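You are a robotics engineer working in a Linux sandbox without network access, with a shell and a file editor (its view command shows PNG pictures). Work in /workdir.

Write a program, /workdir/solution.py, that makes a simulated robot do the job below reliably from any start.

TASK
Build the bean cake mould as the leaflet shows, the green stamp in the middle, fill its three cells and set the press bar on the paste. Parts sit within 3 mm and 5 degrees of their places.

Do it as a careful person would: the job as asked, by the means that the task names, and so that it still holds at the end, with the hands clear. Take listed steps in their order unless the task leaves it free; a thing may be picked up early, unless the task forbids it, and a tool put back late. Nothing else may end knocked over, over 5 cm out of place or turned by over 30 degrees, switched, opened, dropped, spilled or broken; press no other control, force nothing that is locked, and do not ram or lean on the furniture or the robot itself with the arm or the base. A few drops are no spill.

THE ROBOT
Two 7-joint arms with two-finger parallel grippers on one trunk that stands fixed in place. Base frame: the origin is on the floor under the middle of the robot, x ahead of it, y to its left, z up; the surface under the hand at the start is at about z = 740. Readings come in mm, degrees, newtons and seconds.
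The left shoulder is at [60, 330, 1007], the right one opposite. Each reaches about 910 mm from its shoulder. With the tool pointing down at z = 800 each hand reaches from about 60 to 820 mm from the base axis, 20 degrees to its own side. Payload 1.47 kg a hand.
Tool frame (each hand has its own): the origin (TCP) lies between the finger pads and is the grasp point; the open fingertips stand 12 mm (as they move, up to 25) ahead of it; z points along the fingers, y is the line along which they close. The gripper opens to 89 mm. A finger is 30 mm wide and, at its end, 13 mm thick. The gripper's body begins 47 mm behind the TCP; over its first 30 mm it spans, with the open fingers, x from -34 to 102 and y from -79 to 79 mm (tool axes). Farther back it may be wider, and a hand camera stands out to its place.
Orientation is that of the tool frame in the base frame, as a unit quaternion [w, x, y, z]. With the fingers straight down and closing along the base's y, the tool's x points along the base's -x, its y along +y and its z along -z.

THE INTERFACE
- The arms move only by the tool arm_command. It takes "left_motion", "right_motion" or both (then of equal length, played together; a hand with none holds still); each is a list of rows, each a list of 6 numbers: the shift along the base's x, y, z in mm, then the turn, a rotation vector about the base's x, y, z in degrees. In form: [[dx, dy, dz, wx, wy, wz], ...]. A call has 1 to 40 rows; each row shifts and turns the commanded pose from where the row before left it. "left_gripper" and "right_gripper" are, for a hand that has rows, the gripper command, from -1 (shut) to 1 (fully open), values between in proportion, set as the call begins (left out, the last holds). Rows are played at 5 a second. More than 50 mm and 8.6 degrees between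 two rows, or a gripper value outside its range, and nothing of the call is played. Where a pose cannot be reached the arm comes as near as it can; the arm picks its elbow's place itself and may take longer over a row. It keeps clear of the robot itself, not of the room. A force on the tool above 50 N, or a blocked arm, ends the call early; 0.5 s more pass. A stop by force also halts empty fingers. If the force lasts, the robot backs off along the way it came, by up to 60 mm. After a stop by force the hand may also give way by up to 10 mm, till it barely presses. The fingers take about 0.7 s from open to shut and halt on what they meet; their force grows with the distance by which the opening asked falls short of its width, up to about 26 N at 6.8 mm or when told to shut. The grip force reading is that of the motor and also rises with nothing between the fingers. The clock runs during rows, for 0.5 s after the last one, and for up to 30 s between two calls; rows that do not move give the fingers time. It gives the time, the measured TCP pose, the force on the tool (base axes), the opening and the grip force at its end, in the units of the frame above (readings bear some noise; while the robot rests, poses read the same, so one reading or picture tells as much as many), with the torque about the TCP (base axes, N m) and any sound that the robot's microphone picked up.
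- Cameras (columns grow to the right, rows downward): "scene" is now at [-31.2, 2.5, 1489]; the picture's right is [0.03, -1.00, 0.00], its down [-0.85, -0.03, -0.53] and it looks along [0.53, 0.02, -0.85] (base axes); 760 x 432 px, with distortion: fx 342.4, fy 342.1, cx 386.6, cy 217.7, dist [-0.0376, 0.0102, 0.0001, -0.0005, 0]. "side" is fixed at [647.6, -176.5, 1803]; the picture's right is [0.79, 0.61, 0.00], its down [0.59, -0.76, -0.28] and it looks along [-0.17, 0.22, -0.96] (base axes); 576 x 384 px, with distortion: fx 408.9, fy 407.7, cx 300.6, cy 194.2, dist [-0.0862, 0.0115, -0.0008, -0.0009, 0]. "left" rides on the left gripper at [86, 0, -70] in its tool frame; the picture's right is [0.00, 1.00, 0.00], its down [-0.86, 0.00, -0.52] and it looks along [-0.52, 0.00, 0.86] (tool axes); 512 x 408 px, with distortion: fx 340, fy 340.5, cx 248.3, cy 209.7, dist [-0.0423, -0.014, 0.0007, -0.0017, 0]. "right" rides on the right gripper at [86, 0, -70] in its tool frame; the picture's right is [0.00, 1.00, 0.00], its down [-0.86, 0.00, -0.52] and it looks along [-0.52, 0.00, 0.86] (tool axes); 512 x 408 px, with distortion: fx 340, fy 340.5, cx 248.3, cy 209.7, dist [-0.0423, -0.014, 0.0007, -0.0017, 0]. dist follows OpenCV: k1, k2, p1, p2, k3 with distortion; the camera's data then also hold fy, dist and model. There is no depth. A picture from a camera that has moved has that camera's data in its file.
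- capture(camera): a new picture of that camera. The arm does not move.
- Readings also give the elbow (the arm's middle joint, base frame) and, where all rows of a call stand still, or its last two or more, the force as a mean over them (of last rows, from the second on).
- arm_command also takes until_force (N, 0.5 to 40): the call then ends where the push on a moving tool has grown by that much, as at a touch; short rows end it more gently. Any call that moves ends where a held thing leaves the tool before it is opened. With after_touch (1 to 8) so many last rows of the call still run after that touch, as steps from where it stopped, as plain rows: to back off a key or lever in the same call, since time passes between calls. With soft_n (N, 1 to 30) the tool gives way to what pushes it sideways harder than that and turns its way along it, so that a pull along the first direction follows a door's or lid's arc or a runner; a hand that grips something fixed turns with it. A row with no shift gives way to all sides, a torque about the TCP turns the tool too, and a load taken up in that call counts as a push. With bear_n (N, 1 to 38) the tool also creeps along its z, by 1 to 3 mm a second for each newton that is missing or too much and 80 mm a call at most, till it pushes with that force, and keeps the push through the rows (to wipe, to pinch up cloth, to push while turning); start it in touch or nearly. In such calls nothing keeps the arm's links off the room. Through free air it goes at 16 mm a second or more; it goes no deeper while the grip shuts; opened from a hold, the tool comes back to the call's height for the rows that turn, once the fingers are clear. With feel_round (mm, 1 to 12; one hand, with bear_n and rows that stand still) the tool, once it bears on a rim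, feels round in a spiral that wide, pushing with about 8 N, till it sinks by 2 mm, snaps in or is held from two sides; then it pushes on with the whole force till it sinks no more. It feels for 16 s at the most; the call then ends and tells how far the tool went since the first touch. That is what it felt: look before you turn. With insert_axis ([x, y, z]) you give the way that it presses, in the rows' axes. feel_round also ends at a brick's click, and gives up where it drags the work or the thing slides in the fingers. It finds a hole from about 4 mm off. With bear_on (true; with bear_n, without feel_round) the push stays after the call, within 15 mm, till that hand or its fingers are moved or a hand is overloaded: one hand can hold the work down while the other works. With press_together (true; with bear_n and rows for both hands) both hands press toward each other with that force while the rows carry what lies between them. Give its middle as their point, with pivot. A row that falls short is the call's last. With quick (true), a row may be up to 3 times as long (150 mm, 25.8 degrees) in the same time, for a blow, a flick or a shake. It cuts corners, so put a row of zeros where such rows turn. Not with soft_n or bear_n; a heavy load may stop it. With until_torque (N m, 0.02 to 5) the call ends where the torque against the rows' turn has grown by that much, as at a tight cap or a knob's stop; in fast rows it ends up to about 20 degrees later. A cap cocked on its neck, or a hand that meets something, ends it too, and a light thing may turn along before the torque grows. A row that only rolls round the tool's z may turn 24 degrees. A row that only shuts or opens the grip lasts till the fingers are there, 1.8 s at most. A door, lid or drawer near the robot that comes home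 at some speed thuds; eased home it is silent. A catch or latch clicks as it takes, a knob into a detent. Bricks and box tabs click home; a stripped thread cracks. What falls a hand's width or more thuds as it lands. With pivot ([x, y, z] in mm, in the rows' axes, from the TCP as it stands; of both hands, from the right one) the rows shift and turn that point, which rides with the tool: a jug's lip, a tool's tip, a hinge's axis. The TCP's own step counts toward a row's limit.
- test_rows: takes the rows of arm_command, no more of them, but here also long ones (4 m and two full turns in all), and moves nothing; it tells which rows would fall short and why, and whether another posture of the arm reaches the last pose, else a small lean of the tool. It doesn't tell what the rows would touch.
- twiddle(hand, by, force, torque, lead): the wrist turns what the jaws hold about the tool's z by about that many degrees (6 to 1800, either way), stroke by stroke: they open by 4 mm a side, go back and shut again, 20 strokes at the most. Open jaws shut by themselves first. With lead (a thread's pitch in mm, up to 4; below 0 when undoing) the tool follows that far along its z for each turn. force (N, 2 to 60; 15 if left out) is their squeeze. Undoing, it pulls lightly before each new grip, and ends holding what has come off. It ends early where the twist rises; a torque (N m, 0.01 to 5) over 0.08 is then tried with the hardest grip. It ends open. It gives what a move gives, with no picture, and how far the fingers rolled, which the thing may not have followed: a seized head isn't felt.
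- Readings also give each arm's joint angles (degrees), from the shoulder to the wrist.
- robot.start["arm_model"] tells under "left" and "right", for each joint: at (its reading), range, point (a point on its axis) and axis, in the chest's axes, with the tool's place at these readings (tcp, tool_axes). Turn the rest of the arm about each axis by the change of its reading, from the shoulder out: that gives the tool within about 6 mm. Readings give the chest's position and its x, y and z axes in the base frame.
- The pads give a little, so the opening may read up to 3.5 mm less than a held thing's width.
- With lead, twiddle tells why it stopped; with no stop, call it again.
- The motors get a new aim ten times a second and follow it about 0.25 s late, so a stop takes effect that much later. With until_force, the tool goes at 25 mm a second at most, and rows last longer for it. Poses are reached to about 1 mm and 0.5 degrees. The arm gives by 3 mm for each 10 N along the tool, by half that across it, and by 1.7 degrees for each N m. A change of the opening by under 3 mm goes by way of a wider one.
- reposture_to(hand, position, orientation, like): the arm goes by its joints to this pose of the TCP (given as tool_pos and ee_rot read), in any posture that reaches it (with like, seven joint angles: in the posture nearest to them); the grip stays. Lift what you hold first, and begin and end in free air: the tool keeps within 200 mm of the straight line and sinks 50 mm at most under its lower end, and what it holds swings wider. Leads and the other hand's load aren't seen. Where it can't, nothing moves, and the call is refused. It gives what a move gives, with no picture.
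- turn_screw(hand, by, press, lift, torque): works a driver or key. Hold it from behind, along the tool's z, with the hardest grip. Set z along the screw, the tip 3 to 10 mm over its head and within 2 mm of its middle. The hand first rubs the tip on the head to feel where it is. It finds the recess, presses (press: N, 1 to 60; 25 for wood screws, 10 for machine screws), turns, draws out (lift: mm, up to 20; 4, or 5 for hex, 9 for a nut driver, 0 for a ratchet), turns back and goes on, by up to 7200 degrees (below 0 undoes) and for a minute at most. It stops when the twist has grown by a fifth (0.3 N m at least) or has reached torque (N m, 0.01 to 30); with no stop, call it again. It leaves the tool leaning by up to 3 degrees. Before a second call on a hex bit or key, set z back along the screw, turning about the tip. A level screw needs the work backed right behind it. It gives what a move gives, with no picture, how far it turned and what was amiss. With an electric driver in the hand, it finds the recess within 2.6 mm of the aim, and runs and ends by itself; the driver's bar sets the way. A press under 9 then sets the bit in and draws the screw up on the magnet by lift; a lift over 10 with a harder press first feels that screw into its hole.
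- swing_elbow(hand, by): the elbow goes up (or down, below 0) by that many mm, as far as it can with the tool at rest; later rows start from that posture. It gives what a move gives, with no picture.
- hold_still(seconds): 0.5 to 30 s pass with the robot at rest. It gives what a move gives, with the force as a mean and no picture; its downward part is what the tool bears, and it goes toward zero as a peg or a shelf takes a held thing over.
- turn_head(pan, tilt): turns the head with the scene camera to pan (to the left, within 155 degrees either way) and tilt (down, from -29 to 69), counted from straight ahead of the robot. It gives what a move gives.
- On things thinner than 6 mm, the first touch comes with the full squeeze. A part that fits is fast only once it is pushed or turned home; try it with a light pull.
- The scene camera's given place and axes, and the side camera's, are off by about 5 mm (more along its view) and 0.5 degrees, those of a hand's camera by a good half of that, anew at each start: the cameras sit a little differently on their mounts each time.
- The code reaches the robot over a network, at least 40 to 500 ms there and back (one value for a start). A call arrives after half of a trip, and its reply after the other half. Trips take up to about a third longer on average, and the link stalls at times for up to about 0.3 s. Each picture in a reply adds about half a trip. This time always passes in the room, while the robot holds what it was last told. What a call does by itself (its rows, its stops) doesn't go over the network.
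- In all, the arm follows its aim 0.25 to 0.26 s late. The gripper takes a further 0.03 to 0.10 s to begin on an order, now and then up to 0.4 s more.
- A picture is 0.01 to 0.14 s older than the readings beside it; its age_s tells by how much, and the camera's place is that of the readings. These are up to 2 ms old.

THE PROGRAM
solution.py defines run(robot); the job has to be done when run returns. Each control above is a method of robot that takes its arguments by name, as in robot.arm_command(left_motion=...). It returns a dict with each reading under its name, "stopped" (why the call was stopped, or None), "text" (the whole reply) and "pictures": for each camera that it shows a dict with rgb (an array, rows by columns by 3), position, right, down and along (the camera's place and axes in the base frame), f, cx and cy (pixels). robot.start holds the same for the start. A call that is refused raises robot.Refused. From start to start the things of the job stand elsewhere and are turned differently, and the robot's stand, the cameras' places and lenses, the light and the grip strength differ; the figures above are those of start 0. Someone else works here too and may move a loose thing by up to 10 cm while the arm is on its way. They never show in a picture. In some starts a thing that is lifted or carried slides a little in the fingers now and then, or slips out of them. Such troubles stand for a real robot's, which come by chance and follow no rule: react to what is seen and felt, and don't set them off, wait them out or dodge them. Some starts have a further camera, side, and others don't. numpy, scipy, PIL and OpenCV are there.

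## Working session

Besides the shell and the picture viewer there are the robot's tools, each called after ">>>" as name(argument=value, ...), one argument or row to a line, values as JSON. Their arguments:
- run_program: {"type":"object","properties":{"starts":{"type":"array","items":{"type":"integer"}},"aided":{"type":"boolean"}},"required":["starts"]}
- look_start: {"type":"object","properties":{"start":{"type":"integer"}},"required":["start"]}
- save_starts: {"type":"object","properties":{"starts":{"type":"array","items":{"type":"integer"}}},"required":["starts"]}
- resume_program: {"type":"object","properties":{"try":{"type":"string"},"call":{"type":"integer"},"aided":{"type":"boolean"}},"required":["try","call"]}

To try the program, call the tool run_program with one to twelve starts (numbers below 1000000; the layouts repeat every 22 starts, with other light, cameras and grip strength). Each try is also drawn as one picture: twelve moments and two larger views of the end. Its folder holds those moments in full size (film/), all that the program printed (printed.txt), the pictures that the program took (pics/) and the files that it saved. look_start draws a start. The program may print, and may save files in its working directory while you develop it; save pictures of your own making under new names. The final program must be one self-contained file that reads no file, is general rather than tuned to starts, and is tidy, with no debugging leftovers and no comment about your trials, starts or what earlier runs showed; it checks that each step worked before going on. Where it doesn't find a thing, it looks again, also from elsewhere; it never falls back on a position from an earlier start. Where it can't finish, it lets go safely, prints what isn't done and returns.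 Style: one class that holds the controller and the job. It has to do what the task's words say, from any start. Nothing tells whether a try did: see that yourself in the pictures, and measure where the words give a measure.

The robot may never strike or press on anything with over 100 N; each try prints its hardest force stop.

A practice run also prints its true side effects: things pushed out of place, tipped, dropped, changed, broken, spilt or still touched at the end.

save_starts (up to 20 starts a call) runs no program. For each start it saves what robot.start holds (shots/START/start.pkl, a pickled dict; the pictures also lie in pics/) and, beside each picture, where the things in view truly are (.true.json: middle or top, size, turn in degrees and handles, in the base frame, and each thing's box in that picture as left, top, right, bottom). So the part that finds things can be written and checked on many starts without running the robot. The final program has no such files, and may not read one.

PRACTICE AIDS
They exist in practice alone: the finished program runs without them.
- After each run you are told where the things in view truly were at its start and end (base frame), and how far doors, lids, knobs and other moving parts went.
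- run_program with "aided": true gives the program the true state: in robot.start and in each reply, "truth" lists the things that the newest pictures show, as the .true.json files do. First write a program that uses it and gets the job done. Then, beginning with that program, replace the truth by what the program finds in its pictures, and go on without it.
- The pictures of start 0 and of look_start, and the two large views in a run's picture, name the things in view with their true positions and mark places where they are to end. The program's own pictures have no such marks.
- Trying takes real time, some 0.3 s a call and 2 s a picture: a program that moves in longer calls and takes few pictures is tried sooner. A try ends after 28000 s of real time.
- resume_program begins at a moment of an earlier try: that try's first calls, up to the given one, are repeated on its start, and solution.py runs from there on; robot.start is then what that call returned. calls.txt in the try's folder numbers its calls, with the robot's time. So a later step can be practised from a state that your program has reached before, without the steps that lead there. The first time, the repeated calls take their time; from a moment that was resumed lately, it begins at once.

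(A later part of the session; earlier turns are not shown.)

```bash
cd /workdir; python3 sm.py '015*'
```

```text
015_start23 g redRv22: SLIDE(v26 -0,5,-0) ok; b railLv40: SLIDE(v44 1,3,-2) ok; r s s s s pasteRv88: <SETBACK it is no longer there #277 v90 last 718 -305 -1 board -336 -183> <FOUND #291 v93 698 -385 16 yaw 47 tilt 0 true 698 -385 17 yaw -42 tilt 0> p pasteRv101: SLIDE(v105 -0,5,0) ok; p p 

015_start24 greenRv15: <SETBACK it slipped out #73 v19 last 488 -112 90 board 0 0> <FOUND #85 v22 489 -140 36 yaw -90 tilt 0 true 489 -140 34 yaw -180 tilt 0> g r blackRv40: <SETBACK it was not carried over #146 v43 last 487 -169 126 board -57 1> <FOUND #157 v46 484 -192 36 yaw 87 tilt 1 true 484 -192 34 yaw -93 tilt 0> blackRv46/l6: sup0.6@v54 ok; railLv55: SLIDE(v59 0,7,-0) ok; railLv63: <SETBACK it was not lifted #218 v67 last 656 162 128 board 281 -166> <FOUND #232 v70 707 162 17 yaw 174 tilt 0 true 708 161 17 yaw 174 tilt 0> r slatLv78/l24: <SETBACK it is no longer there #261 v80 last 445 154 -0 board 268 45> <FOUND #273 v83 444 154 15 yaw 83 tilt 0 true 445 154 15 yaw 83 tilt 0> s s s s p pasteRv124: <SETBACK it was not lifted #404 v127 last 661 -475 93 board -358 -182> <FOUND #418 v130 662 -472 16 yaw -74 tilt 0 true 662 -473 17 yaw -165 tilt 0> pasteRv130: SLIDE(v134 -1,5,2) ok; p p 

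015_start26 g r blackRv30: bsup0.36@v38 ok; r r slatLv56/l24: <SETBACK it is not seen in its seat #202 v65 last 558 118 26 board 89 1> <FOUND #214 v68 558 119 41 yaw -6 tilt 1 true 558 119 41 yaw 175 tilt 0> ok; slatLv68/l24: SLIDE(v72 2,1,-2) <SETBACK it is not seen in its seat #238 v77 last 542 -60 26 board -90 0> <FOUND #250 v80 541 -60 41 yaw -5 tilt 1 true 541 -60 41 yaw 175 tilt 0> ok; s s p p pasteRv114: SLIDE(v119 -0,4,1) ok; p 

015_start27 g r blackRv31: <#117 arm_command: heard: thud> <SETBACK it was not lifted #117 v35 last 546 -284 127 board -259 -93> <FOUND #128 v38 none true 544 -347 14 yaw 175 tilt 174> <SEARCH #128 v38 black stamp> <UNFINISHED> 

015_start28 missing ['black stamp'] leaflet 842 89 740 0 0 -3 g redRv22/l6: <SETBACK it is not seen in its seat #106 v32 last 578 153 22 board 60 -0> <FOUND #118 v35 578 152 31 yaw 102 tilt 2 true 578 152 29 yaw 102 tilt 0> ok; <SEARCH #118 v35 black stamp> blackRv41/l6: <SETBACK it is no longer there #145 v43 last 514 -208 0 board -280 133> <FOUND #157 v46 515 -260 9 yaw 75 tilt 1 true 516 -259 8 yaw 75 tilt 0> blackRv46/l6: SLIDE(v52 1,5,-3) ok; r r slatLv71/l24: <SETBACK it is no longer there #233 v72 last 615 290 -0 board 187 -63> <FOUND #245 v75 614 290 15 yaw 19 tilt 0 true 615 290 15 yaw 19 tilt 0> s s s s pasteRv110: SLIDE(v114 2,0,-2) ok; pasteRv118: SLIDE(v122 2,10,-2) ok; pasteRv126/l23: SLIDE(v131 -7,8,-6) SLIDE(v133 3,-0,-5) c15 <NOT SEATED #431 v134 3.8 -0.8 0.1 0.0 -0.0 -0.1> p pressRv142/l20/c6: <SETBACK it is no longer there #467 v144 last 755 -8 -0 board -132 -142> <FOUND #481 v147 755 -8 18 yaw 88 tilt 0 true 755 -8 25 yaw -92 tilt 0> p 

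015_start29 missing ['black stamp'] leaflet 733 -107 740 0 0 3 g r <SEARCH #106 v32 black stamp> <UNFINISHED> 
```

```bash
cd /workdir && ls && wc -l src/*.py && cat src/a_geom.py
```

```text
brief.txt
calib8.npy
calib_all.pkl
chk.py
col.py
col2.py
dev.py
ed.py
fb.py
ff.py
ff2.py
fp.py
fs.py
fs2.py
lg.sh
load.py
mk.sh
mont.py
o1.txt
o2.txt
off.py
overview.txt
pics
plot.py
runs
shots
show.py
sm.py
solution.py
src
src_bak1
start0
t1.py
t10.py
t11.py
t12.py
t2.py
t3.py
t4.py
t5.py
t6.py
t7.py
t8.py
t9.py
v1.py
xbase.py
  271 src/a_geom.py
  399 src/b_vision.py
  536 src/c_robot.py
   77 src/path.py
  113 src/z_dev.py
 1396 total
"""Builds the bean cake mould: stamps, rails, cross slats, paste blocks, press bar.

Each part is found by fitting a model of its edges to the hand cameras' pictures. A held part and
the board are measured in one picture, the part is lowered under a force guard, and its seat is
checked before the next part is taken. Lengths are in mm, angles in degrees, poses are 4 x 4.
"""
from contextlib import suppress
from functools import lru_cache
from itertools import product
from types import SimpleNamespace

import cv2
import numpy as np
from numpy.linalg import inv, norm
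from scipy.optimize import least_squares
from scipy.spatial.transform import Rotation

TABLE_Z = 740.0
BOARD_TOP = 25.1
POST_TOP = 112.0
FULL_OPENING = 89.0
SIDE = {"left": 1, "right": -1}


# ---------------------------------------------------------------- poses and boxes

def pose(position=(0, 0, 0), turn=(0, 0, 0)):
    matrix = np.eye(4)
    matrix[:3, :3] = Rotation.from_rotvec(turn, degrees=True).as_matrix()
    matrix[:3, 3] = position
    return matrix


def shift(x=0.0, y=0.0, z=0.0):
    return pose((x, y, z))


def spin(x=0.0, y=0.0, z=0.0):
    return pose(turn=(x, y, z))


def turn_of(matrix):
    return Rotation.from_matrix(matrix[:3, :3]).as_rotvec(degrees=True)


def twist_of(matrix):
    return np.r_[matrix[:3, 3], turn_of(matrix)]


def yaw_of(matrix):
    return np.degrees(np.arctan2(matrix[1, 0], matrix[0, 0]))


def tilt_of(matrix):
    return np.degrees(np.arccos(np.clip(matrix[2, 2], -1, 1)))


def mapped(matrix, points):
    return np.asarray(points) @ matrix[:3, :3].T + matrix[:3, 3]


def unit(vectors):
    return vectors / np.maximum(norm(vectors, axis=-1, keepdims=True), 1e-9)


def tool_pose(position, heading=0.0, lean=0.0):
    """Fingers down, the camera looking towards the heading, the tips leaning that way."""
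    return pose(position) @ spin(z=heading) @ spin(y=180 - lean)


def box(x, y, z):
    """Low and high corner; a single number stands for a span of that much to either side."""
    return np.array([(-s, s) if np.isscalar(s) else sorted(s) for s in (x, y, z)], float).T


def corners(boxes):
    return np.array([corner for one in boxes for corner in product(*one.T)])


def box_distance(boxes, points):
    """The least distance of the points from the boxes, below zero inside."""
    beyond = np.maximum(boxes[:, 0] - points[:, None], points[:, None] - boxes[:, 1])
    return np.min(norm(np.maximum(beyond, 0), axis=2) + np.minimum(beyond.max(2), 0), initial=np.inf)


def hidden(boxes, points, eye, margin):
    """For each point, whether one of the boxes, grown by the margin, stands between it and the eye."""
    ray = np.where(np.abs(eye - points) < 1e-9, 1e-9, eye - points)[:, None]
    low = (boxes[:, 0] - margin - points[:, None]) / ray
    high = (boxes[:, 1] + margin - points[:, None]) / ray
    enter, leave = np.minimum(low, high).max(2), np.maximum(low, high).min(2)
    return ((leave > enter) & (leave > 0) & (enter < 1)).any(1)


# ---------------------------------------------------------------- shapes

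def rectangle(half_x, half_y, x=0.0, y=0.0):
    return np.array([(-half_x, -half_y), (half_x, -half_y), (half_x, half_y), (-half_x, half_y)]) + (x, y)


def circle(radius, x):
    angles = np.radians(np.arange(0, 360, 15))
    return np.c_[x + radius * np.cos(angles), radius * np.sin(angles)]


def prism(outline, low, high, radius=0.0, rims=(0, 1), sides=True, step=3.0):
    """Samples on the edges of an outline (anticlockwise; clockwise for a hole) drawn out along z.

    A sample is a row of five vectors: point, tangent, both faces' normals, and the edge's radius.
    """
    def spaced(length):
        count = max(1, int((length - 2 * radius) / step))
        return radius + (length - 2 * radius) * (np.arange(count) + 0.8) / (count + 0.6)

    points = np.c_[outline, np.zeros(len(outline))]
    spans = np.roll(points, -1, 0) - points
    up = np.array([0.0, 0.0, 1.0])
    normals = np.cross(unit(spans), up)
    rows = []
    for point, span, normal, before in zip(points, spans, normals, np.roll(normals, 1, 0)):
        for rim, along in product(rims, spaced(norm(span))):
            place = point + along * unit(span) + (low, high)[rim] * up
            rows.append([place, unit(span), normal, (2 * rim - 1) * up, [radius] * 3])
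        if sides and np.cross(before, normal)[2] > 0:
            rounding = [radius if abs(before @ normal) < 0.1 else 0.0] * 3
            rows += [[point + (low + z) * up, up, before, normal, rounding] for z in spaced(high - low)]
    return np.array(rows)


def box_edges(one, radius=0.0, step=3.0):
    outline = rectangle(*(one[1, :2] - one[0, :2]) / 2, *one[:, :2].mean(0))
    return prism(outline, *one[:, 2], radius, step=step)


def make_shape(colour, hull, boxes, edges):
    """The hull serves the coarse search, the edges the fine fit, the boxes hiding and clearance."""
    edges = np.concatenate(edges)
    step = np.clip(np.ptp(hull, axis=0).max() / 10, 7, 20)
    return SimpleNamespace(colour=colour, hull=hull, boxes=np.array(boxes), edges=edges,
                           outline=box_edges(hull, step=step), middle=hull.mean(0),
                           points=np.r_[edges[::2, 0], corners(boxes)])


def notched_shape(colour, length, thickness, height, notches, width, from_top):
    depth, chamfer = 15.3, 1.5
    outline = [(-length / 2, 0), (length / 2, 0), (length / 2, height)]
    for x in sorted(notches, reverse=True):
        side = [(width / 2 + chamfer, height), (width / 2, height - chamfer), (width / 2, height - depth)]
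        outline += [(x + u, z) for u, z in side] + [(x - u, z) for u, z in side[::-1]]
    outline.append((-length / 2, height))
    ends = [-length / 2] + [x + s * width / 2 for x in sorted(notches) for s in (-1, 1)] + [length / 2]
    back, teeth = (0, height - depth), (height - depth, height)
    if not from_top:
        outline = [(x, height - z) for x, z in outline[::-1]]
        back, teeth = (depth, height), (0, depth)
    boxes = [box(length / 2, thickness / 2, back)]
    boxes += [box(span, thickness / 2, teeth) for span in zip(ends[::2], ends[1::2])]
    edges = prism(outline, -thickness / 2, thickness / 2, 0.6, step=2.0)[:, :, [0, 2, 1]]
    return make_shape(colour, box(length / 2, thickness / 2, (0, height)), boxes, [edges])


def board_shape():
    slab = box(144.8, 74.8, (1, BOARD_TOP))
    hollows = [rectangle(18.75, 18.75, x=x) for x in (-60, 0, 60)]
    hollows += [rectangle(108.75, 6.75, y=y) for y in (-31, 31)]
    edges = [box_edges(slab, step=4.0)]
    edges += [prism(hollow[::-1], 0, BOARD_TOP, rims=(1,), sides=False, step=4.0) for hollow in hollows]
    edges += [prism(circle(5, x), BOARD_TOP + 3, 100, rims=(), step=4.0) for x in (-122, 122)]
    posts = [box((x - 4.5, x + 4.5), 4.5, (BOARD_TOP, POST_TOP)) for x in (-122, 122)]
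    return make_shape("wood", slab, [slab] + posts, edges)


def stamp_shape(colour):
    plate = box(23.5, 23.5, (5, 14))
    edges = [box_edges(plate, 0.8, step=2.0), prism(rectangle(18, 18), 0, 5, rims=(0,), sides=False)]
    if colour == "black":
        diamond = 5.6 * np.array([(1, 0), (0, 1), (-1, 0), (0, -1)])
        places = product((-13.6, 0, 13.6), repeat=2)
        edges += [prism(diamond + place, 14, 14.9, rims=(1,), sides=False) for place in places]
    return make_shape(colour, plate, [plate, box(18, 18, (0, 5))], edges)


def paste_shape():
    block = box(20.9, 20.9, (0, 33.8))
    return make_shape("yellow", block, [block], [box_edges(block, 2.8, step=2.0)])


def bar_shape():
    beam, handle = box(108, 22, (12, 26)), box(40, 11, (16, 50))
    pads = [box((x - 22, x + 22), 22, (0, 12)) for x in (-60, 0, 60)]
    edges = [box_edges(beam, 2.0), box_edges(handle, 5.0)] + [box_edges(pad, 0.5) for pad in pads]
    edges += [prism(circle(18, x), 12, 26) for x in (-122, 122)]
    edges += [prism(circle(7.4, x)[::-1], 12, 26, rims=(1,), sides=False) for x in (-122, 122)]
    eyes = [box((x - 15, x + 15), 15, (12, 26)) for x in (-122, 122)]
    return make_shape("wood", box(138, 21, (10, 26)), [beam, handle] + pads + eyes, edges)


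def joined_shape(base, parts):
    """One shape of a base and the parts (shape, pose) that sit squarely on it."""
    boxes, edges = list(base.boxes), [base.edges]
    for shape, where in parts:
        moved = [mapped(where, corners([one])) for one in shape.boxes]
        boxes += [np.sort(points, 0).reshape(2, 4, 3).mean(1) for points in moved]
        turned = shape.edges[:, :4] @ where[:3, :3].T
        turned[:, 0] += where[:3, 3]
        edges.append(np.concatenate([turned, shape.edges[:, 4:]], 1))
    return make_shape(base.colour, base.hull, boxes, edges)


def solid_shape(boxes, step):
    hull = np.array([boxes[:, 0].min(0), boxes[:, 1].max(0)])
    return make_shape(None, hull, boxes, [box_edges(one, step=step) for one in boxes])


def gap_between(shape, where, other, other_where):
    """The least distance between two shapes, below zero where they overlap; 40 at most."""
    gap = 40.0
    for first, second, relative in ((shape, other, inv(where) @ other_where), (other, shape, inv(other_where) @ where)):
        points = mapped(relative, second.points)
        near = ((points > first.boxes[:, 0].min(0) - gap) & (points < first.boxes[:, 1].max(0) + gap)).all(1)
        gap = min(gap, box_distance(first.boxes, points[near]))
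    return gap


def height_map(things, middle, half=400):
    """A function that gives the height of the table, or of the things on it, under points near the middle."""
    grid, origin = np.full((2 * half, 2 * half), TABLE_Z, np.float32), middle[:2] - half
    blocks = [mapped(where, corners([one])) for shape, where in things for one in shape.boxes]
    for block in sorted(blocks, key=lambda points: points[:, 2].max()):
        cv2.fillConvexPoly(grid, cv2.convexHull((block[:, :2] - origin).astype(np.int32)), block[:, 2].max())
    grid = cv2.erode(grid, np.ones((9, 9)))

    def heights(points):
        cells = np.clip(points[..., :2] - origin, 0, 2 * half - 1).astype(np.int32)
        return grid[cells[..., 1], cells[..., 0]]
    return heights


RESTS = [spin(), spin(x=90), spin(x=-90), spin(x=180), spin(y=90), spin(y=-90)]
SHAPES = {
    "board": board_shape(),
    "press bar": bar_shape(),
    "rail": notched_shape("tan wood", 216, 12, 35, (-90, -30, 30, 90), 11.2, from_top=True),
    "slat": notched_shape("pale wood", 110, 10, 30, (-31, 31), 13.2, from_top=False),
    "paste": paste_shape(),
    "green stamp": stamp_shape("green"),
    "red stamp": stamp_shape("red"),
    "black stamp": stamp_shape("black"),
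}
LEAFLET_SLOPE = 26.0
LEAFLET = solid_shape(np.array([box((z * np.tan(np.radians(LEAFLET_SLOPE)) - 8, 200), 218, (z, z + 30))
                                for z in range(0, 265, 30)]), 20.0)


def tip_reach(opening):
    """How far the fingertips stand ahead of the TCP: they ride on a parallelogram of 55 mm links."""
    return np.sqrt(55 ** 2 - (opening / 2 - 9) ** 2) - 30


def finger_boxes(opening):
    tip, inner = tip_reach(opening), opening / 2
    layers = [(15, 0, 7, 0, 44), (9, 7, 14, 3, 44), (16, 2, 19, 37, 75), (14, 19, 32, 48, 75)]
    return np.array([box(half, (s * (inner + near), s * (inner + far)), (tip - front, tip - back))
                     for half, near, far, front, back in layers for s in (-1, 1)])


@lru_cache
def hand_shape(opening):
    body = [box(30, 50, (-85, -46)), box((-56, 40), 52, (-160, -85)), box(9, 79, (-90, -44)),
            box((70, 104), 16, (-100, -59)), box((40, 90), 8, (-135, -80)), box(48, 48, (-290, -160))]
    return solid_shape(np.r_[finger_boxes(opening), body], 6.0)
```

```bash
cd /workdir && cat src/b_vision.py
```

```text
# ---------------------------------------------------------------- pictures

RESTING = (5, 5, 0.05, 0.02, 0.02, 5)

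def white_of(rgb):
    """The colour of the white table in a picture, or None where too little of it shows."""
    pixels = rgb[::4, ::4].reshape(-1, 3).astype(np.float32)
    top = pixels.max(1)
    pale = (top - pixels.min(1) < 0.2 * top) & (top > 0.65 * np.percentile(top, 97))
    return np.median(pixels[pale], axis=0) if pale.mean() > 0.04 else None


def colour_maps(rgb, white, scale):
    """For each colour of a part, how well each pixel fits it, from 0 to 1 (scale: pixels a mm)."""
    balanced = cv2.GaussianBlur(rgb, (0, 0), 0.7) / white.astype(np.float32)
    hue, saturation, value = cv2.split(cv2.cvtColor(balanced, cv2.COLOR_RGB2HSV))
    hue = np.where(hue > 300, hue - 360, hue)

    def within(channel, low, high, soft):
        return np.clip(np.minimum(channel - low, high - channel) / soft + 0.5, 0, 1)

    def morph(field, kind, size):
        return cv2.morphologyEx(field, kind, np.ones((int(size * scale) | 1,) * 2))

    tinted = within(saturation, 0.2, 2, 0.1) * within(value, 0.1, 9, 0.05)
    maps = {
        "tinted": tinted,
        "wood": within(saturation, 0.14, 2, 0.1) * within(value, 0.1, 9, 0.05) * within(hue, 3, 33, 4),
        "pale wood": tinted * within(hue, 31, 44, 4) * within(saturation, 0, 0.68, 0.1),
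        "yellow": within(saturation, 0.33, 2, 0.1) * within(hue, 43, 66, 4),
        "green": within(saturation, 0.12, 2, 0.08) * within(hue, 80, 175, 10),
        "red": tinted * within(hue, -25, 6, 4),
    }
    maps["tan wood"] = maps["wood"] * (0.55 + 0.45 * within(hue, 24.5, 40, 3))
    # The stamps bear gilt patterns. The black one turns grey in glare, so its pattern stands for it.
    gilt = tinted * within(hue, 0, 100, 4)
    for name in ("green", "red"):
        maps[name] = np.maximum(maps[name], gilt * morph(morph(maps[name], cv2.MORPH_OPEN, 2), cv2.MORPH_CLOSE, 46))
    taken = np.maximum(morph(gilt, cv2.MORPH_OPEN, 13), np.maximum(maps["green"], maps["red"]))
    dots = tinted * within(hue, 28, 55, 4) * (1 - morph(taken, cv2.MORPH_DILATE, 5))
    pattern = morph(dots, cv2.MORPH_CLOSE, 15)
    plate = morph(pattern, cv2.MORPH_DILATE, 28) * within(value, -1, 0.78, 0.1) * (1 - tinted)
    dark = morph(within(value, -1, 0.35, 0.1) * within(saturation, -1, 0.3, 0.1), cv2.MORPH_OPEN, 9)
    maps["black"] = np.max([morph(pattern, cv2.MORPH_DILATE, 5), plate, dark], axis=0)
    return maps


def project(view, points):
    """Pixels of points given in the camera's frame, and whether each lies in the picture."""
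    depth = np.maximum(points[..., 2], 1e-3)
    x, y = np.clip(points[..., 0] / depth, -2, 2), np.clip(points[..., 1] / depth, -2, 2)
    k1, k2, p1, p2 = view.distortion
    r = x * x + y * y
    gain = 1 + r * (k1 + k2 * r)
    u = view.focal[0] * (x * gain + 2 * p1 * x * y + p2 * (r + 2 * x * x)) + view.centre[0]
    v = view.focal[1] * (y * gain + 2 * p2 * x * y + p1 * (r + 2 * y * y)) + view.centre[1]
    rows, columns = view.rgb.shape[:2]
    inside = (depth > 10) & (r < 2.5) & (u > 3) & (v > 3) & (u < columns - 4) & (v < rows - 4)
    return np.stack([u, v], -1), inside


def covered(view, solids):
    """The pixels that solids (pose, boxes, margin) cover."""
    mask = np.zeros(view.rgb.shape[:2], np.uint8)
    for where, boxes, margin in solids:
        for one in boxes:
            points = mapped(inv(view.pose) @ where, corners([one + [[-margin], [margin]]]))
            pixels = points[:, :2] / np.maximum(points[:, 2:], 5) * view.focal + view.centre
            if points[:, 2].max() > 5:
                cv2.fillConvexPoly(mask, cv2.convexHull(pixels.round().astype(np.int32)), 1)
    return mask > 0


def colour_at(view, field, points):
    """A map's values at points in the camera's frame; NaN outside the picture."""
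    pixels, inside = project(view, points)
    pixels = np.where(inside[..., None], pixels + 0.5, 0).astype(np.int32)
    return np.where(inside, field[pixels[..., 1], pixels[..., 0]], np.nan)


def facing(edges, eye):
    """Which edges face the eye, which of them are contours, and the way out of the shape there."""
    sight = unit(eye - edges[:, 0])
    first, second = (sight * edges[:, 2]).sum(-1), (sight * edges[:, 3]).sum(-1)
    contour = first * second < 0
    outward = np.where(contour[..., None], np.abs(second)[..., None] * edges[:, 2]
                       + np.abs(first)[..., None] * edges[:, 3], edges[:, 2] + edges[:, 3])
    return np.maximum(first, second) > 0, contour, unit(outward)


def outline_scores(views, fields, shape, poses):
    """For each pose, how well the part's colour fills its contour and ends there (at most 1)."""
    edges = shape.outline.astype(np.float32)
    total, seen, expected = np.zeros((3, len(poses)))
    for view, field in zip(views, fields):
        local = (inv(view.pose) @ poses).astype(np.float32)
        back, origin = local[:, :3, :3].transpose(0, 2, 1), local[:, None, :3, 3]
        _, contour, outward = facing(edges, -origin @ local[:, :3, :3])
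        step = np.maximum(3.0, 1.5 * origin[..., 2:] / view.focal[0]).astype(np.float32) * outward
        inner = colour_at(view, field, (edges[:, 0] - step) @ back + origin)
        outer = colour_at(view, field, (edges[:, 0] + step) @ back + origin)
        known = contour & ~np.isnan(inner)
        total += np.where(known, inner * (1 - 0.7 * np.nan_to_num(outer, nan=0.3)), 0).sum(1)
        seen += known.sum(1)
        expected = np.maximum(expected, contour.sum(1))
    return total / np.maximum(seen, 0.5 * expected)


def visible_edges(view, shape, where, solids):
    """Points, tangents, ways out and weights of the edge samples that show in a view (in the part's frame)."""
    eye = (inv(where) @ view.pose)[:3, 3]
    shown, contour, outward = facing(shape.edges, eye)
    sharp = (shape.edges[:, 2] * shape.edges[:, 3]).sum(1) < 0.8
    keep = contour | (shown & sharp & (shape.edges[:, 4, 0] < 4))
    keep &= project(view, mapped(inv(view.pose) @ where, shape.edges[:, 0]))[1]
    edges, contour, outward = shape.edges[keep], contour[keep], outward[keep]
    keep = ~hidden(shape.boxes, edges[:, 0], eye, -0.1)
    for other, boxes, margin in solids:
        to_other = inv(other) @ where
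        keep &= ~hidden(boxes, mapped(to_other, edges[:, 0]), mapped(to_other, eye), margin)
    points = edges[:, 0] + edges[:, 4] * (outward - edges[:, 2] - edges[:, 3])
    weights = np.where(contour, 1.0, 0.5 / np.maximum(1, edges[:, 4, 0]))
    return points[keep], edges[keep, 1], outward[keep], weights[keep]


def find_edges(view, field, pixels, normals, contour, reach):
    """Offset along each normal to the likeliest edge within reach pixels, its strength, the brightness there.

    On a contour, an edge where the part's colour ends counts for more.
    """
    offsets = np.arange(-reach - 1.75, reach + 1.76, 0.25)

    def along(image, aside):
        start = pixels + aside * normals[:, ::-1] * (-1, 1)
        grid = (start[:, None] + offsets[:, None] * normals[:, None]).astype(np.float32)
        return cv2.remap(image, grid, None, cv2.INTER_CUBIC, borderMode=cv2.BORDER_REPLICATE)

    profile, colour = sum(along(view.rgb, aside) for aside in (-1, 0, 1))[:, 3:-3] / 3, along(field, 0)
    slope = norm(profile[:, 4:] - profile[:, :-4], axis=2)
    before, middle, after, offsets = slope[:, :-2], slope[:, 1:-1], slope[:, 2:], offsets[6:-6]
    merit = ((middle > before) & (middle >= after)) * np.sqrt(middle) * np.exp(-(offsets / reach) ** 2)
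    merit *= 1 + 2 * contour[:, None] * np.clip(colour[:, :-12] - colour[:, 12:], 0, 1)
    best = np.arange(len(merit)), merit.argmax(1)
    bend = np.minimum(before[best] - 2 * middle[best] + after[best], -1e-6)
    fraction = np.clip(0.5 * (before[best] - after[best]) / bend, -1, 1)
    return offsets[best[1]] + 0.25 * fraction, middle[best] * (merit[best] > 0), profile.max((1, 2))


def edge_equations(view, shape, where, frame, solids, reach):
    """Per edge sample: how it moves (px) per twist about the frame; offset, weight, strength, direction."""
    points, tangents, outward, weights = visible_edges(view, shape, where, view.hand + solids)
    if not len(points):
        return np.zeros((0, 10))
    lengthwise = np.abs(tangents[:, 0]) > 0.9
    to_frame, to_camera = inv(frame) @ where, inv(view.pose) @ frame
    points, tangents, outward = mapped(to_frame, points), tangents @ to_frame[:3, :3].T, outward @ to_frame[:3, :3].T
    in_camera = mapped(to_camera, points)
    pixels = project(view, in_camera)[0]
    rates = np.stack([project(view, in_camera + 0.01 * axis)[0] - pixels for axis in to_camera[:3, :3].T], -1) * 100
    normals = unit((rates @ tangents[..., None])[..., 0])[:, ::-1] * (-1, 1)
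    normals *= np.where(normals[:, None] @ rates @ outward[..., None] < 0, -1, 1)[:, 0]
    gradient = (normals[:, None] @ rates)[:, 0]
    reach = np.clip(reach * view.focal[0] / np.median(in_camera[:, 2]), 2, 16)
    offsets, strength, brightness = find_edges(view, view.maps[shape.colour], pixels, normals, weights == 1, reach)
    weights = weights * np.sqrt(np.clip((brightness - 30) / 50, 0.05, 1))
    return np.c_[gradient, np.radians(np.cross(points, gradient)), offsets, weights, strength, lengthwise]


def fit_edges(views, shape, guess, frame, spread, solids=(), reaches=(4, 2.5, 1.5, 0.8, 0.5)):
    """Refine a pose on the edges, held to the guess by its spread (six values about the frame).

    Gives the pose and its support: the share of its edges that the pictures confirm, of those along
    its length or of the others, whichever is less.
    """
    stiffness = np.diag(1.0 / np.square(spread))
    where = guess
    for reach in reaches:
        rows = np.concatenate([edge_equations(view, shape, where, frame, list(solids), reach) for view in views])
        if len(rows) < 15:
            return guess, 0.0
        rates, offsets, weights, strength, lengthwise = rows[:, :6], *rows[:, 6:].T
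        drift = twist_of(inv(frame) @ where @ inv(guess) @ frame)
        step = np.zeros(6)
        for tolerance in np.maximum(0.35, np.percentile(np.abs(offsets), 75) * np.array([2, 1, 0.7, 0.5, 0.35])):
            trust = 4 * weights * np.clip((strength - 3) / 20, 0, 1) / (1 + ((offsets - rates @ step) / tolerance) ** 2)
            step = np.linalg.solve(rates.T * trust @ rates + stiffness, rates.T * trust @ offsets - stiffness @ drift)
        where = frame @ pose(step[:3], step[3:]) @ inv(frame) @ where
    agrees = (np.abs(offsets - rates @ step) < 1.1) & (strength > 5)
    shares = [(np.sum((agrees * weights ** 2)[group]) + 2) / (np.sum(weights[group] ** 2) + 3)
              for group in (lengthwise == 0, lengthwise == 1)]
    return where, min(shares)


def colour_fields(views, colour, solids=()):
    """Each view's map of a colour, NaN where the hand or one of the solids covers it."""
    return [np.where(covered(view, view.hand + list(solids)), np.nan, view.maps[colour]) for view in views]


def twist_poses(twists):
    moves = np.tile(np.eye(4), (len(twists), 1, 1))
    moves[:, :3, :3] = Rotation.from_rotvec(twists[:, 3:], degrees=True).as_matrix()
    moves[:, :3, 3] = twists[:, :3]
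    return moves


def grid_poses(start, frame, *steps):
    """The start pose moved about the frame by each combination of the steps (x, y, z and turns)."""
    return frame @ twist_poses(np.stack(np.meshgrid(*steps), -1).reshape(-1, 6).astype(float)) @ inv(frame) @ start


def steps(span, step):
    return np.arange(-span, span + step / 2, step)


def in_colour(views, fields, points):
    """Whether a point shows the colour in some view, and another colour in none."""
    values = np.array([colour_at(view, field, mapped(inv(view.pose), points)) for view, field in zip(views, fields)])
    return (values > 0.4).any(0), ~(values < 0.15).any(0)


def table_poses(views, fields, shape, rest, zone, step):
    """Poses of a part resting in a zone (a box) that the colour in the views leaves possible."""
    size = np.ptp(shape.hull, axis=0)
    x, y = np.meshgrid(*(np.arange(low, high, step) for low, high in zone.T[:2]))
    middle = mapped(rest, shape.middle)
    places = np.c_[x.ravel(), y.ravel(), np.full(x.size, zone[0, 2] + middle[2])]
    places = places[np.logical_and(*in_colour(views, fields, places))]
    period = 90 if size[0] == size[1] and rest[2, 2] ** 2 > 0.5 else 180
    poses = []
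    for yaw in np.arange(0, period, min(7.5, 90 * step / size[0])):
        turned = spin(z=yaw) @ shift(*-middle) @ rest
        keep = places
        for reach in (0.4, -0.4, 0.2, -0.2):
            keep = keep[in_colour(views, fields, keep + reach * size[0] * turned[:3, 0])[1]]
        across = 1.5 * norm(size[1:]) * spin(z=yaw)[:3, 1]
        ends = [in_colour(views, fields, keep + side * across) for side in (-1, 1)]
        keep = keep[~np.all(ends, axis=(0, 1))]
        some = np.tile(turned, (len(keep), 1, 1))
        some[:, :3, 3] += keep
        poses.append(some)
    return np.concatenate(poses)


def best_poses(views, fields, shape, poses, count, apart, least):
    """The best scoring poses, no two with both their ends nearer to each other than apart."""
    scores = np.concatenate([np.zeros(0)] + [outline_scores(views, fields, shape, poses[i:i + 2000])
                                             for i in range(0, len(poses), 2000)])
    middles = poses[:, :3, :3] @ shape.middle + poses[:, :3, 3]
    axes = poses[:, :3, 0] * (shape.hull[1, 0] - shape.hull[1, 1])
    found = []
    while len(found) < count and scores.max(initial=0) > least:
        best = scores.argmax()
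        found.append(poses[best])
        swing = np.minimum(norm(axes - axes[best], axis=1), norm(axes + axes[best], axis=1))
        scores[norm(middles - middles[best], axis=1) + swing < apart] = 0
    return found


def best_fit(views, shape, guesses, spread, solids, reaches=(4, 2.5, 1.5, 0.8, 0.5)):
    """The edge fit with the most support from several guesses, and that support."""
    fits = [fit_edges(views, shape, guess, guess @ shift(*shape.middle), spread, solids, reaches) for guess in guesses]
    return max(fits, key=lambda fit: fit[1], default=(None, 0.0))


def fit_near(views, shape, guess, solids, span, turn, spread=RESTING):
    """Search and fit a part within span mm and turn degrees of a guess, in the plane that it rests on."""
    if shape.colour == "yellow":
        spread = np.maximum(spread, (0, 0, 2, 0, 0, 0))  # paste may lie on the tray
    fields = colour_fields(views, shape.colour, solids)
    frame = shift(*mapped(guess, shape.middle))
    across, round_z = steps(span, max(1.0, span / 7)), steps(turn, turn / 4)
    poses = grid_poses(guess, frame, across, across, 0, 0, 0, round_z)
    guesses = best_poses(views, fields, shape, poses, 3, 4, 0.3) + [guess]
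    if shape.hull[1, 0] > 50:
        guesses += [first @ shift(along) for first in guesses[:1] for along in (-12, -6, 6, 12)]
    return best_fit(views, shape, guesses, spread, solids)


def find_parts(views, kind, zone, solids, count, rest=np.eye(4)):
    """Poses of up to count parts of a kind that rest in a zone, the clearest first."""
    shape = SHAPES[kind]
    fields = colour_fields(views, shape.colour, solids)
    poses = table_poses(views, fields, shape, rest, zone, 5.0)
    found = []
    for guess in best_poses(views, fields, shape, poses, 2 * count + 3, 22, 0.4):
        where, support = fit_near(views, shape, guess, solids, 4, 6)
        if support > 0.6:
            score = support * outline_scores(views, fields, shape, where[None])[0]
            found += [(score, where)] * int(score > 0.4)
    kept = []
    for score, where in sorted(found, key=lambda one: -one[0]):
        if all(box_distance(shape.boxes, mapped(inv(other) @ where, shape.points)) > 0 for _, other in kept):
            kept.append((score, where))
    return [where for _, where in kept[:count]]


def find_fallen(views, shape, last, things):
    """The pose of a part that lies in any way, on anything, near its last pose; None if it does not show."""
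    fields = colour_fields(views, shape.colour)
    solids = [(where, other.boxes, -0.5) for other, where in things]
    heights = height_map(things, mapped(last, shape.middle))
    skin = box_edges(shape.hull, step=6.0)[:, 0]
    random = np.random.default_rng(0)

    def scores(poses):
        points = skin @ poses[:, :3, :3].transpose(0, 2, 1) + poses[:, None, :3, 3]
        gap = (points[..., 2] - heights(points)).min(1)
        return outline_scores(views, fields, shape, poses) - 0.02 * np.maximum(0, np.abs(gap) - 6)

    def moved(poses, twists):
        return poses @ shift(*shape.middle) @ twist_poses(twists) @ shift(*-shape.middle)

    places = random.normal(mapped(last, shape.middle), 55, (300000, 3))
    places[:, 2] = heights(places) + random.uniform(-10, 45, len(places))
    places = places[np.logical_and(*in_colour(views, fields, places))]
    if not len(places):
        return None
    found = []
    for rest in RESTS:
        twists = np.c_[random.choice(places, 8000), np.zeros((8000, 2)), random.normal(yaw_of(last), 15, 8000)]
        twists[::2, 5] = random.uniform(-180, 180, 4000)
        poses = moved(twist_poses(twists) @ rest @ shift(*-shape.middle), random.normal(0, (0, 0, 0, 10, 5, 0), (8000, 6)))
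        for keep, spread in ((120, 4), (60, 3), (30, 2), (15, 2), (8, 1), (4, 1)):
            poses = poses[np.argsort(-np.concatenate([scores(some) for some in np.array_split(poses, 4)]))[:keep]]
            poses = np.r_[poses, moved(np.repeat(poses, 1200 // keep, 0), random.normal(0, spread, (1200, 6)))]
        where, support = best_fit(views, shape, poses[:4], (5, 5, 5, 10, 10, 10), solids)
        if support > 0.6:
            found.append((support + 0.5 * scores(where[None])[0], where))
    return max(found, key=lambda one: one[0])[1] if found else None


def find_leaflet(views, board):
    """The leaflet's pose behind the board, known by its two rows of four brown drawings, or None."""
    def on_page(offsets):
        drawings = np.c_[[147, 49, -49, -147] * 2, [196] * 4 + [60, 60, 78, 72]]
        across, up = (drawings[:, None] + offsets).reshape(-1, 2).T
        return mapped(spin(y=LEAFLET_SLOPE), np.c_[0 * up, across, up])

    drawn = on_page([(0, -8), (-28, -8), (28, 0), (-12, -12), (12, -5), (0, 8)])
    blank = on_page([(0, 45), (0, -38), (-49, 25), (49, -25), (-49, -35), (49, 40)])
    points, signs = np.r_[drawn, blank], np.repeat([1, -1], len(drawn))
    fields = colour_fields(views, "wood")
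    best = shift(board[0, 3] + 260, board[1, 3], TABLE_Z)
    for reach, step in ((1.0, 12), (0.08, 3)):
        poses = grid_poses(best, best, steps(180 * reach, step), steps(300 * reach, step), 0, 0, 0, steps(2.5 * step, step / 2))
        scores = 0
        for view, field in zip(views, fields):
            local = inv(view.pose) @ poses
            values = colour_at(view, field, points @ local[:, :3, :3].transpose(0, 2, 1) + local[:, None, :3, 3])
            scores = scores + np.nansum((2 * values - 1) * signs, axis=1) / len(points)
        best = poses[scores.argmax()]
    return best if scores.max() > 0.5 else None


# ---------------------------------------------------------------- the arm

WRIST_LENGTH, WRIST_REACH = 246.0, 725.0


def arm_forward(arm, angles):
    """The tool's pose in the chest's frame, and how it moves (mm, degrees) per degree of each joint."""
    axes, points = np.array(arm["axis"]), np.array(arm["point"])
    turns = Rotation.from_rotvec(axes * (angles - arm["at"])[:, None], degrees=True).as_matrix()
    rotation, offset = np.eye(3), np.zeros(3)
    for i, turn in enumerate(turns):
        offset = offset + rotation @ (points[i] - turn @ points[i])
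        rotation = rotation @ turn
        axes[i], points[i] = rotation @ axes[i], rotation @ points[i] + offset
    tool = shift(*rotation @ arm["tcp"] + offset)
    tool[:3, :3] = rotation @ np.array(arm["tool_axes"]).T
    return tool, np.c_[np.radians(np.cross(axes, tool[:3, 3] - points)), axes].T


def arm_posture(arm, target):
    """Joint angles that reach a pose in the chest's frame with the elbow high and bent, or None."""
    limits = np.array(arm["range"]) + (8, -8)
    limits[3] = (40, 177)
    radial = target[:3, 3] - arm["point"][0]
    if norm(radial - WRIST_LENGTH * target[:3, 2]) > WRIST_REACH:
        return None
    guess = np.array([np.degrees(np.arctan2(radial[1], radial[0])) * arm["axis"][0][2], 10, 0, 100, 0, 65, 0])
    tool, rates = arm_forward(arm, guess)
    roll = (turn_of(target @ inv(tool)) @ rates[3:, 6] + 180) % 360 - 180
    for last in [roll] + [roll - 360 * np.sign(roll)] * int(abs(roll) > 140):
        angles = np.r_[guess[:6], last]
        for _ in range(24):
            tool, rates = arm_forward(arm, angles)
            error = np.r_[target[:3, 3] - tool[:3, 3], turn_of(target @ inv(tool))]
            beyond = np.clip(angles, *limits.T) - angles
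            rows = np.r_[rates, np.diag(3.0 * (beyond != 0)), 0.02 * np.eye(7)[2:3], 0.05 * np.eye(7)]
            step = np.linalg.lstsq(rows, np.r_[error, 3 * beyond, -0.02 * angles[2], np.zeros(7)], rcond=None)[0]
            angles = angles + step * min(1, 20 / np.abs(step).max())
            if np.abs(step).max() < 0.2:
                break
        if np.abs(error).max() < 0.7 and np.abs(beyond).max() < 2 and abs(angles[2]) < 75:
            return angles
    return None
```

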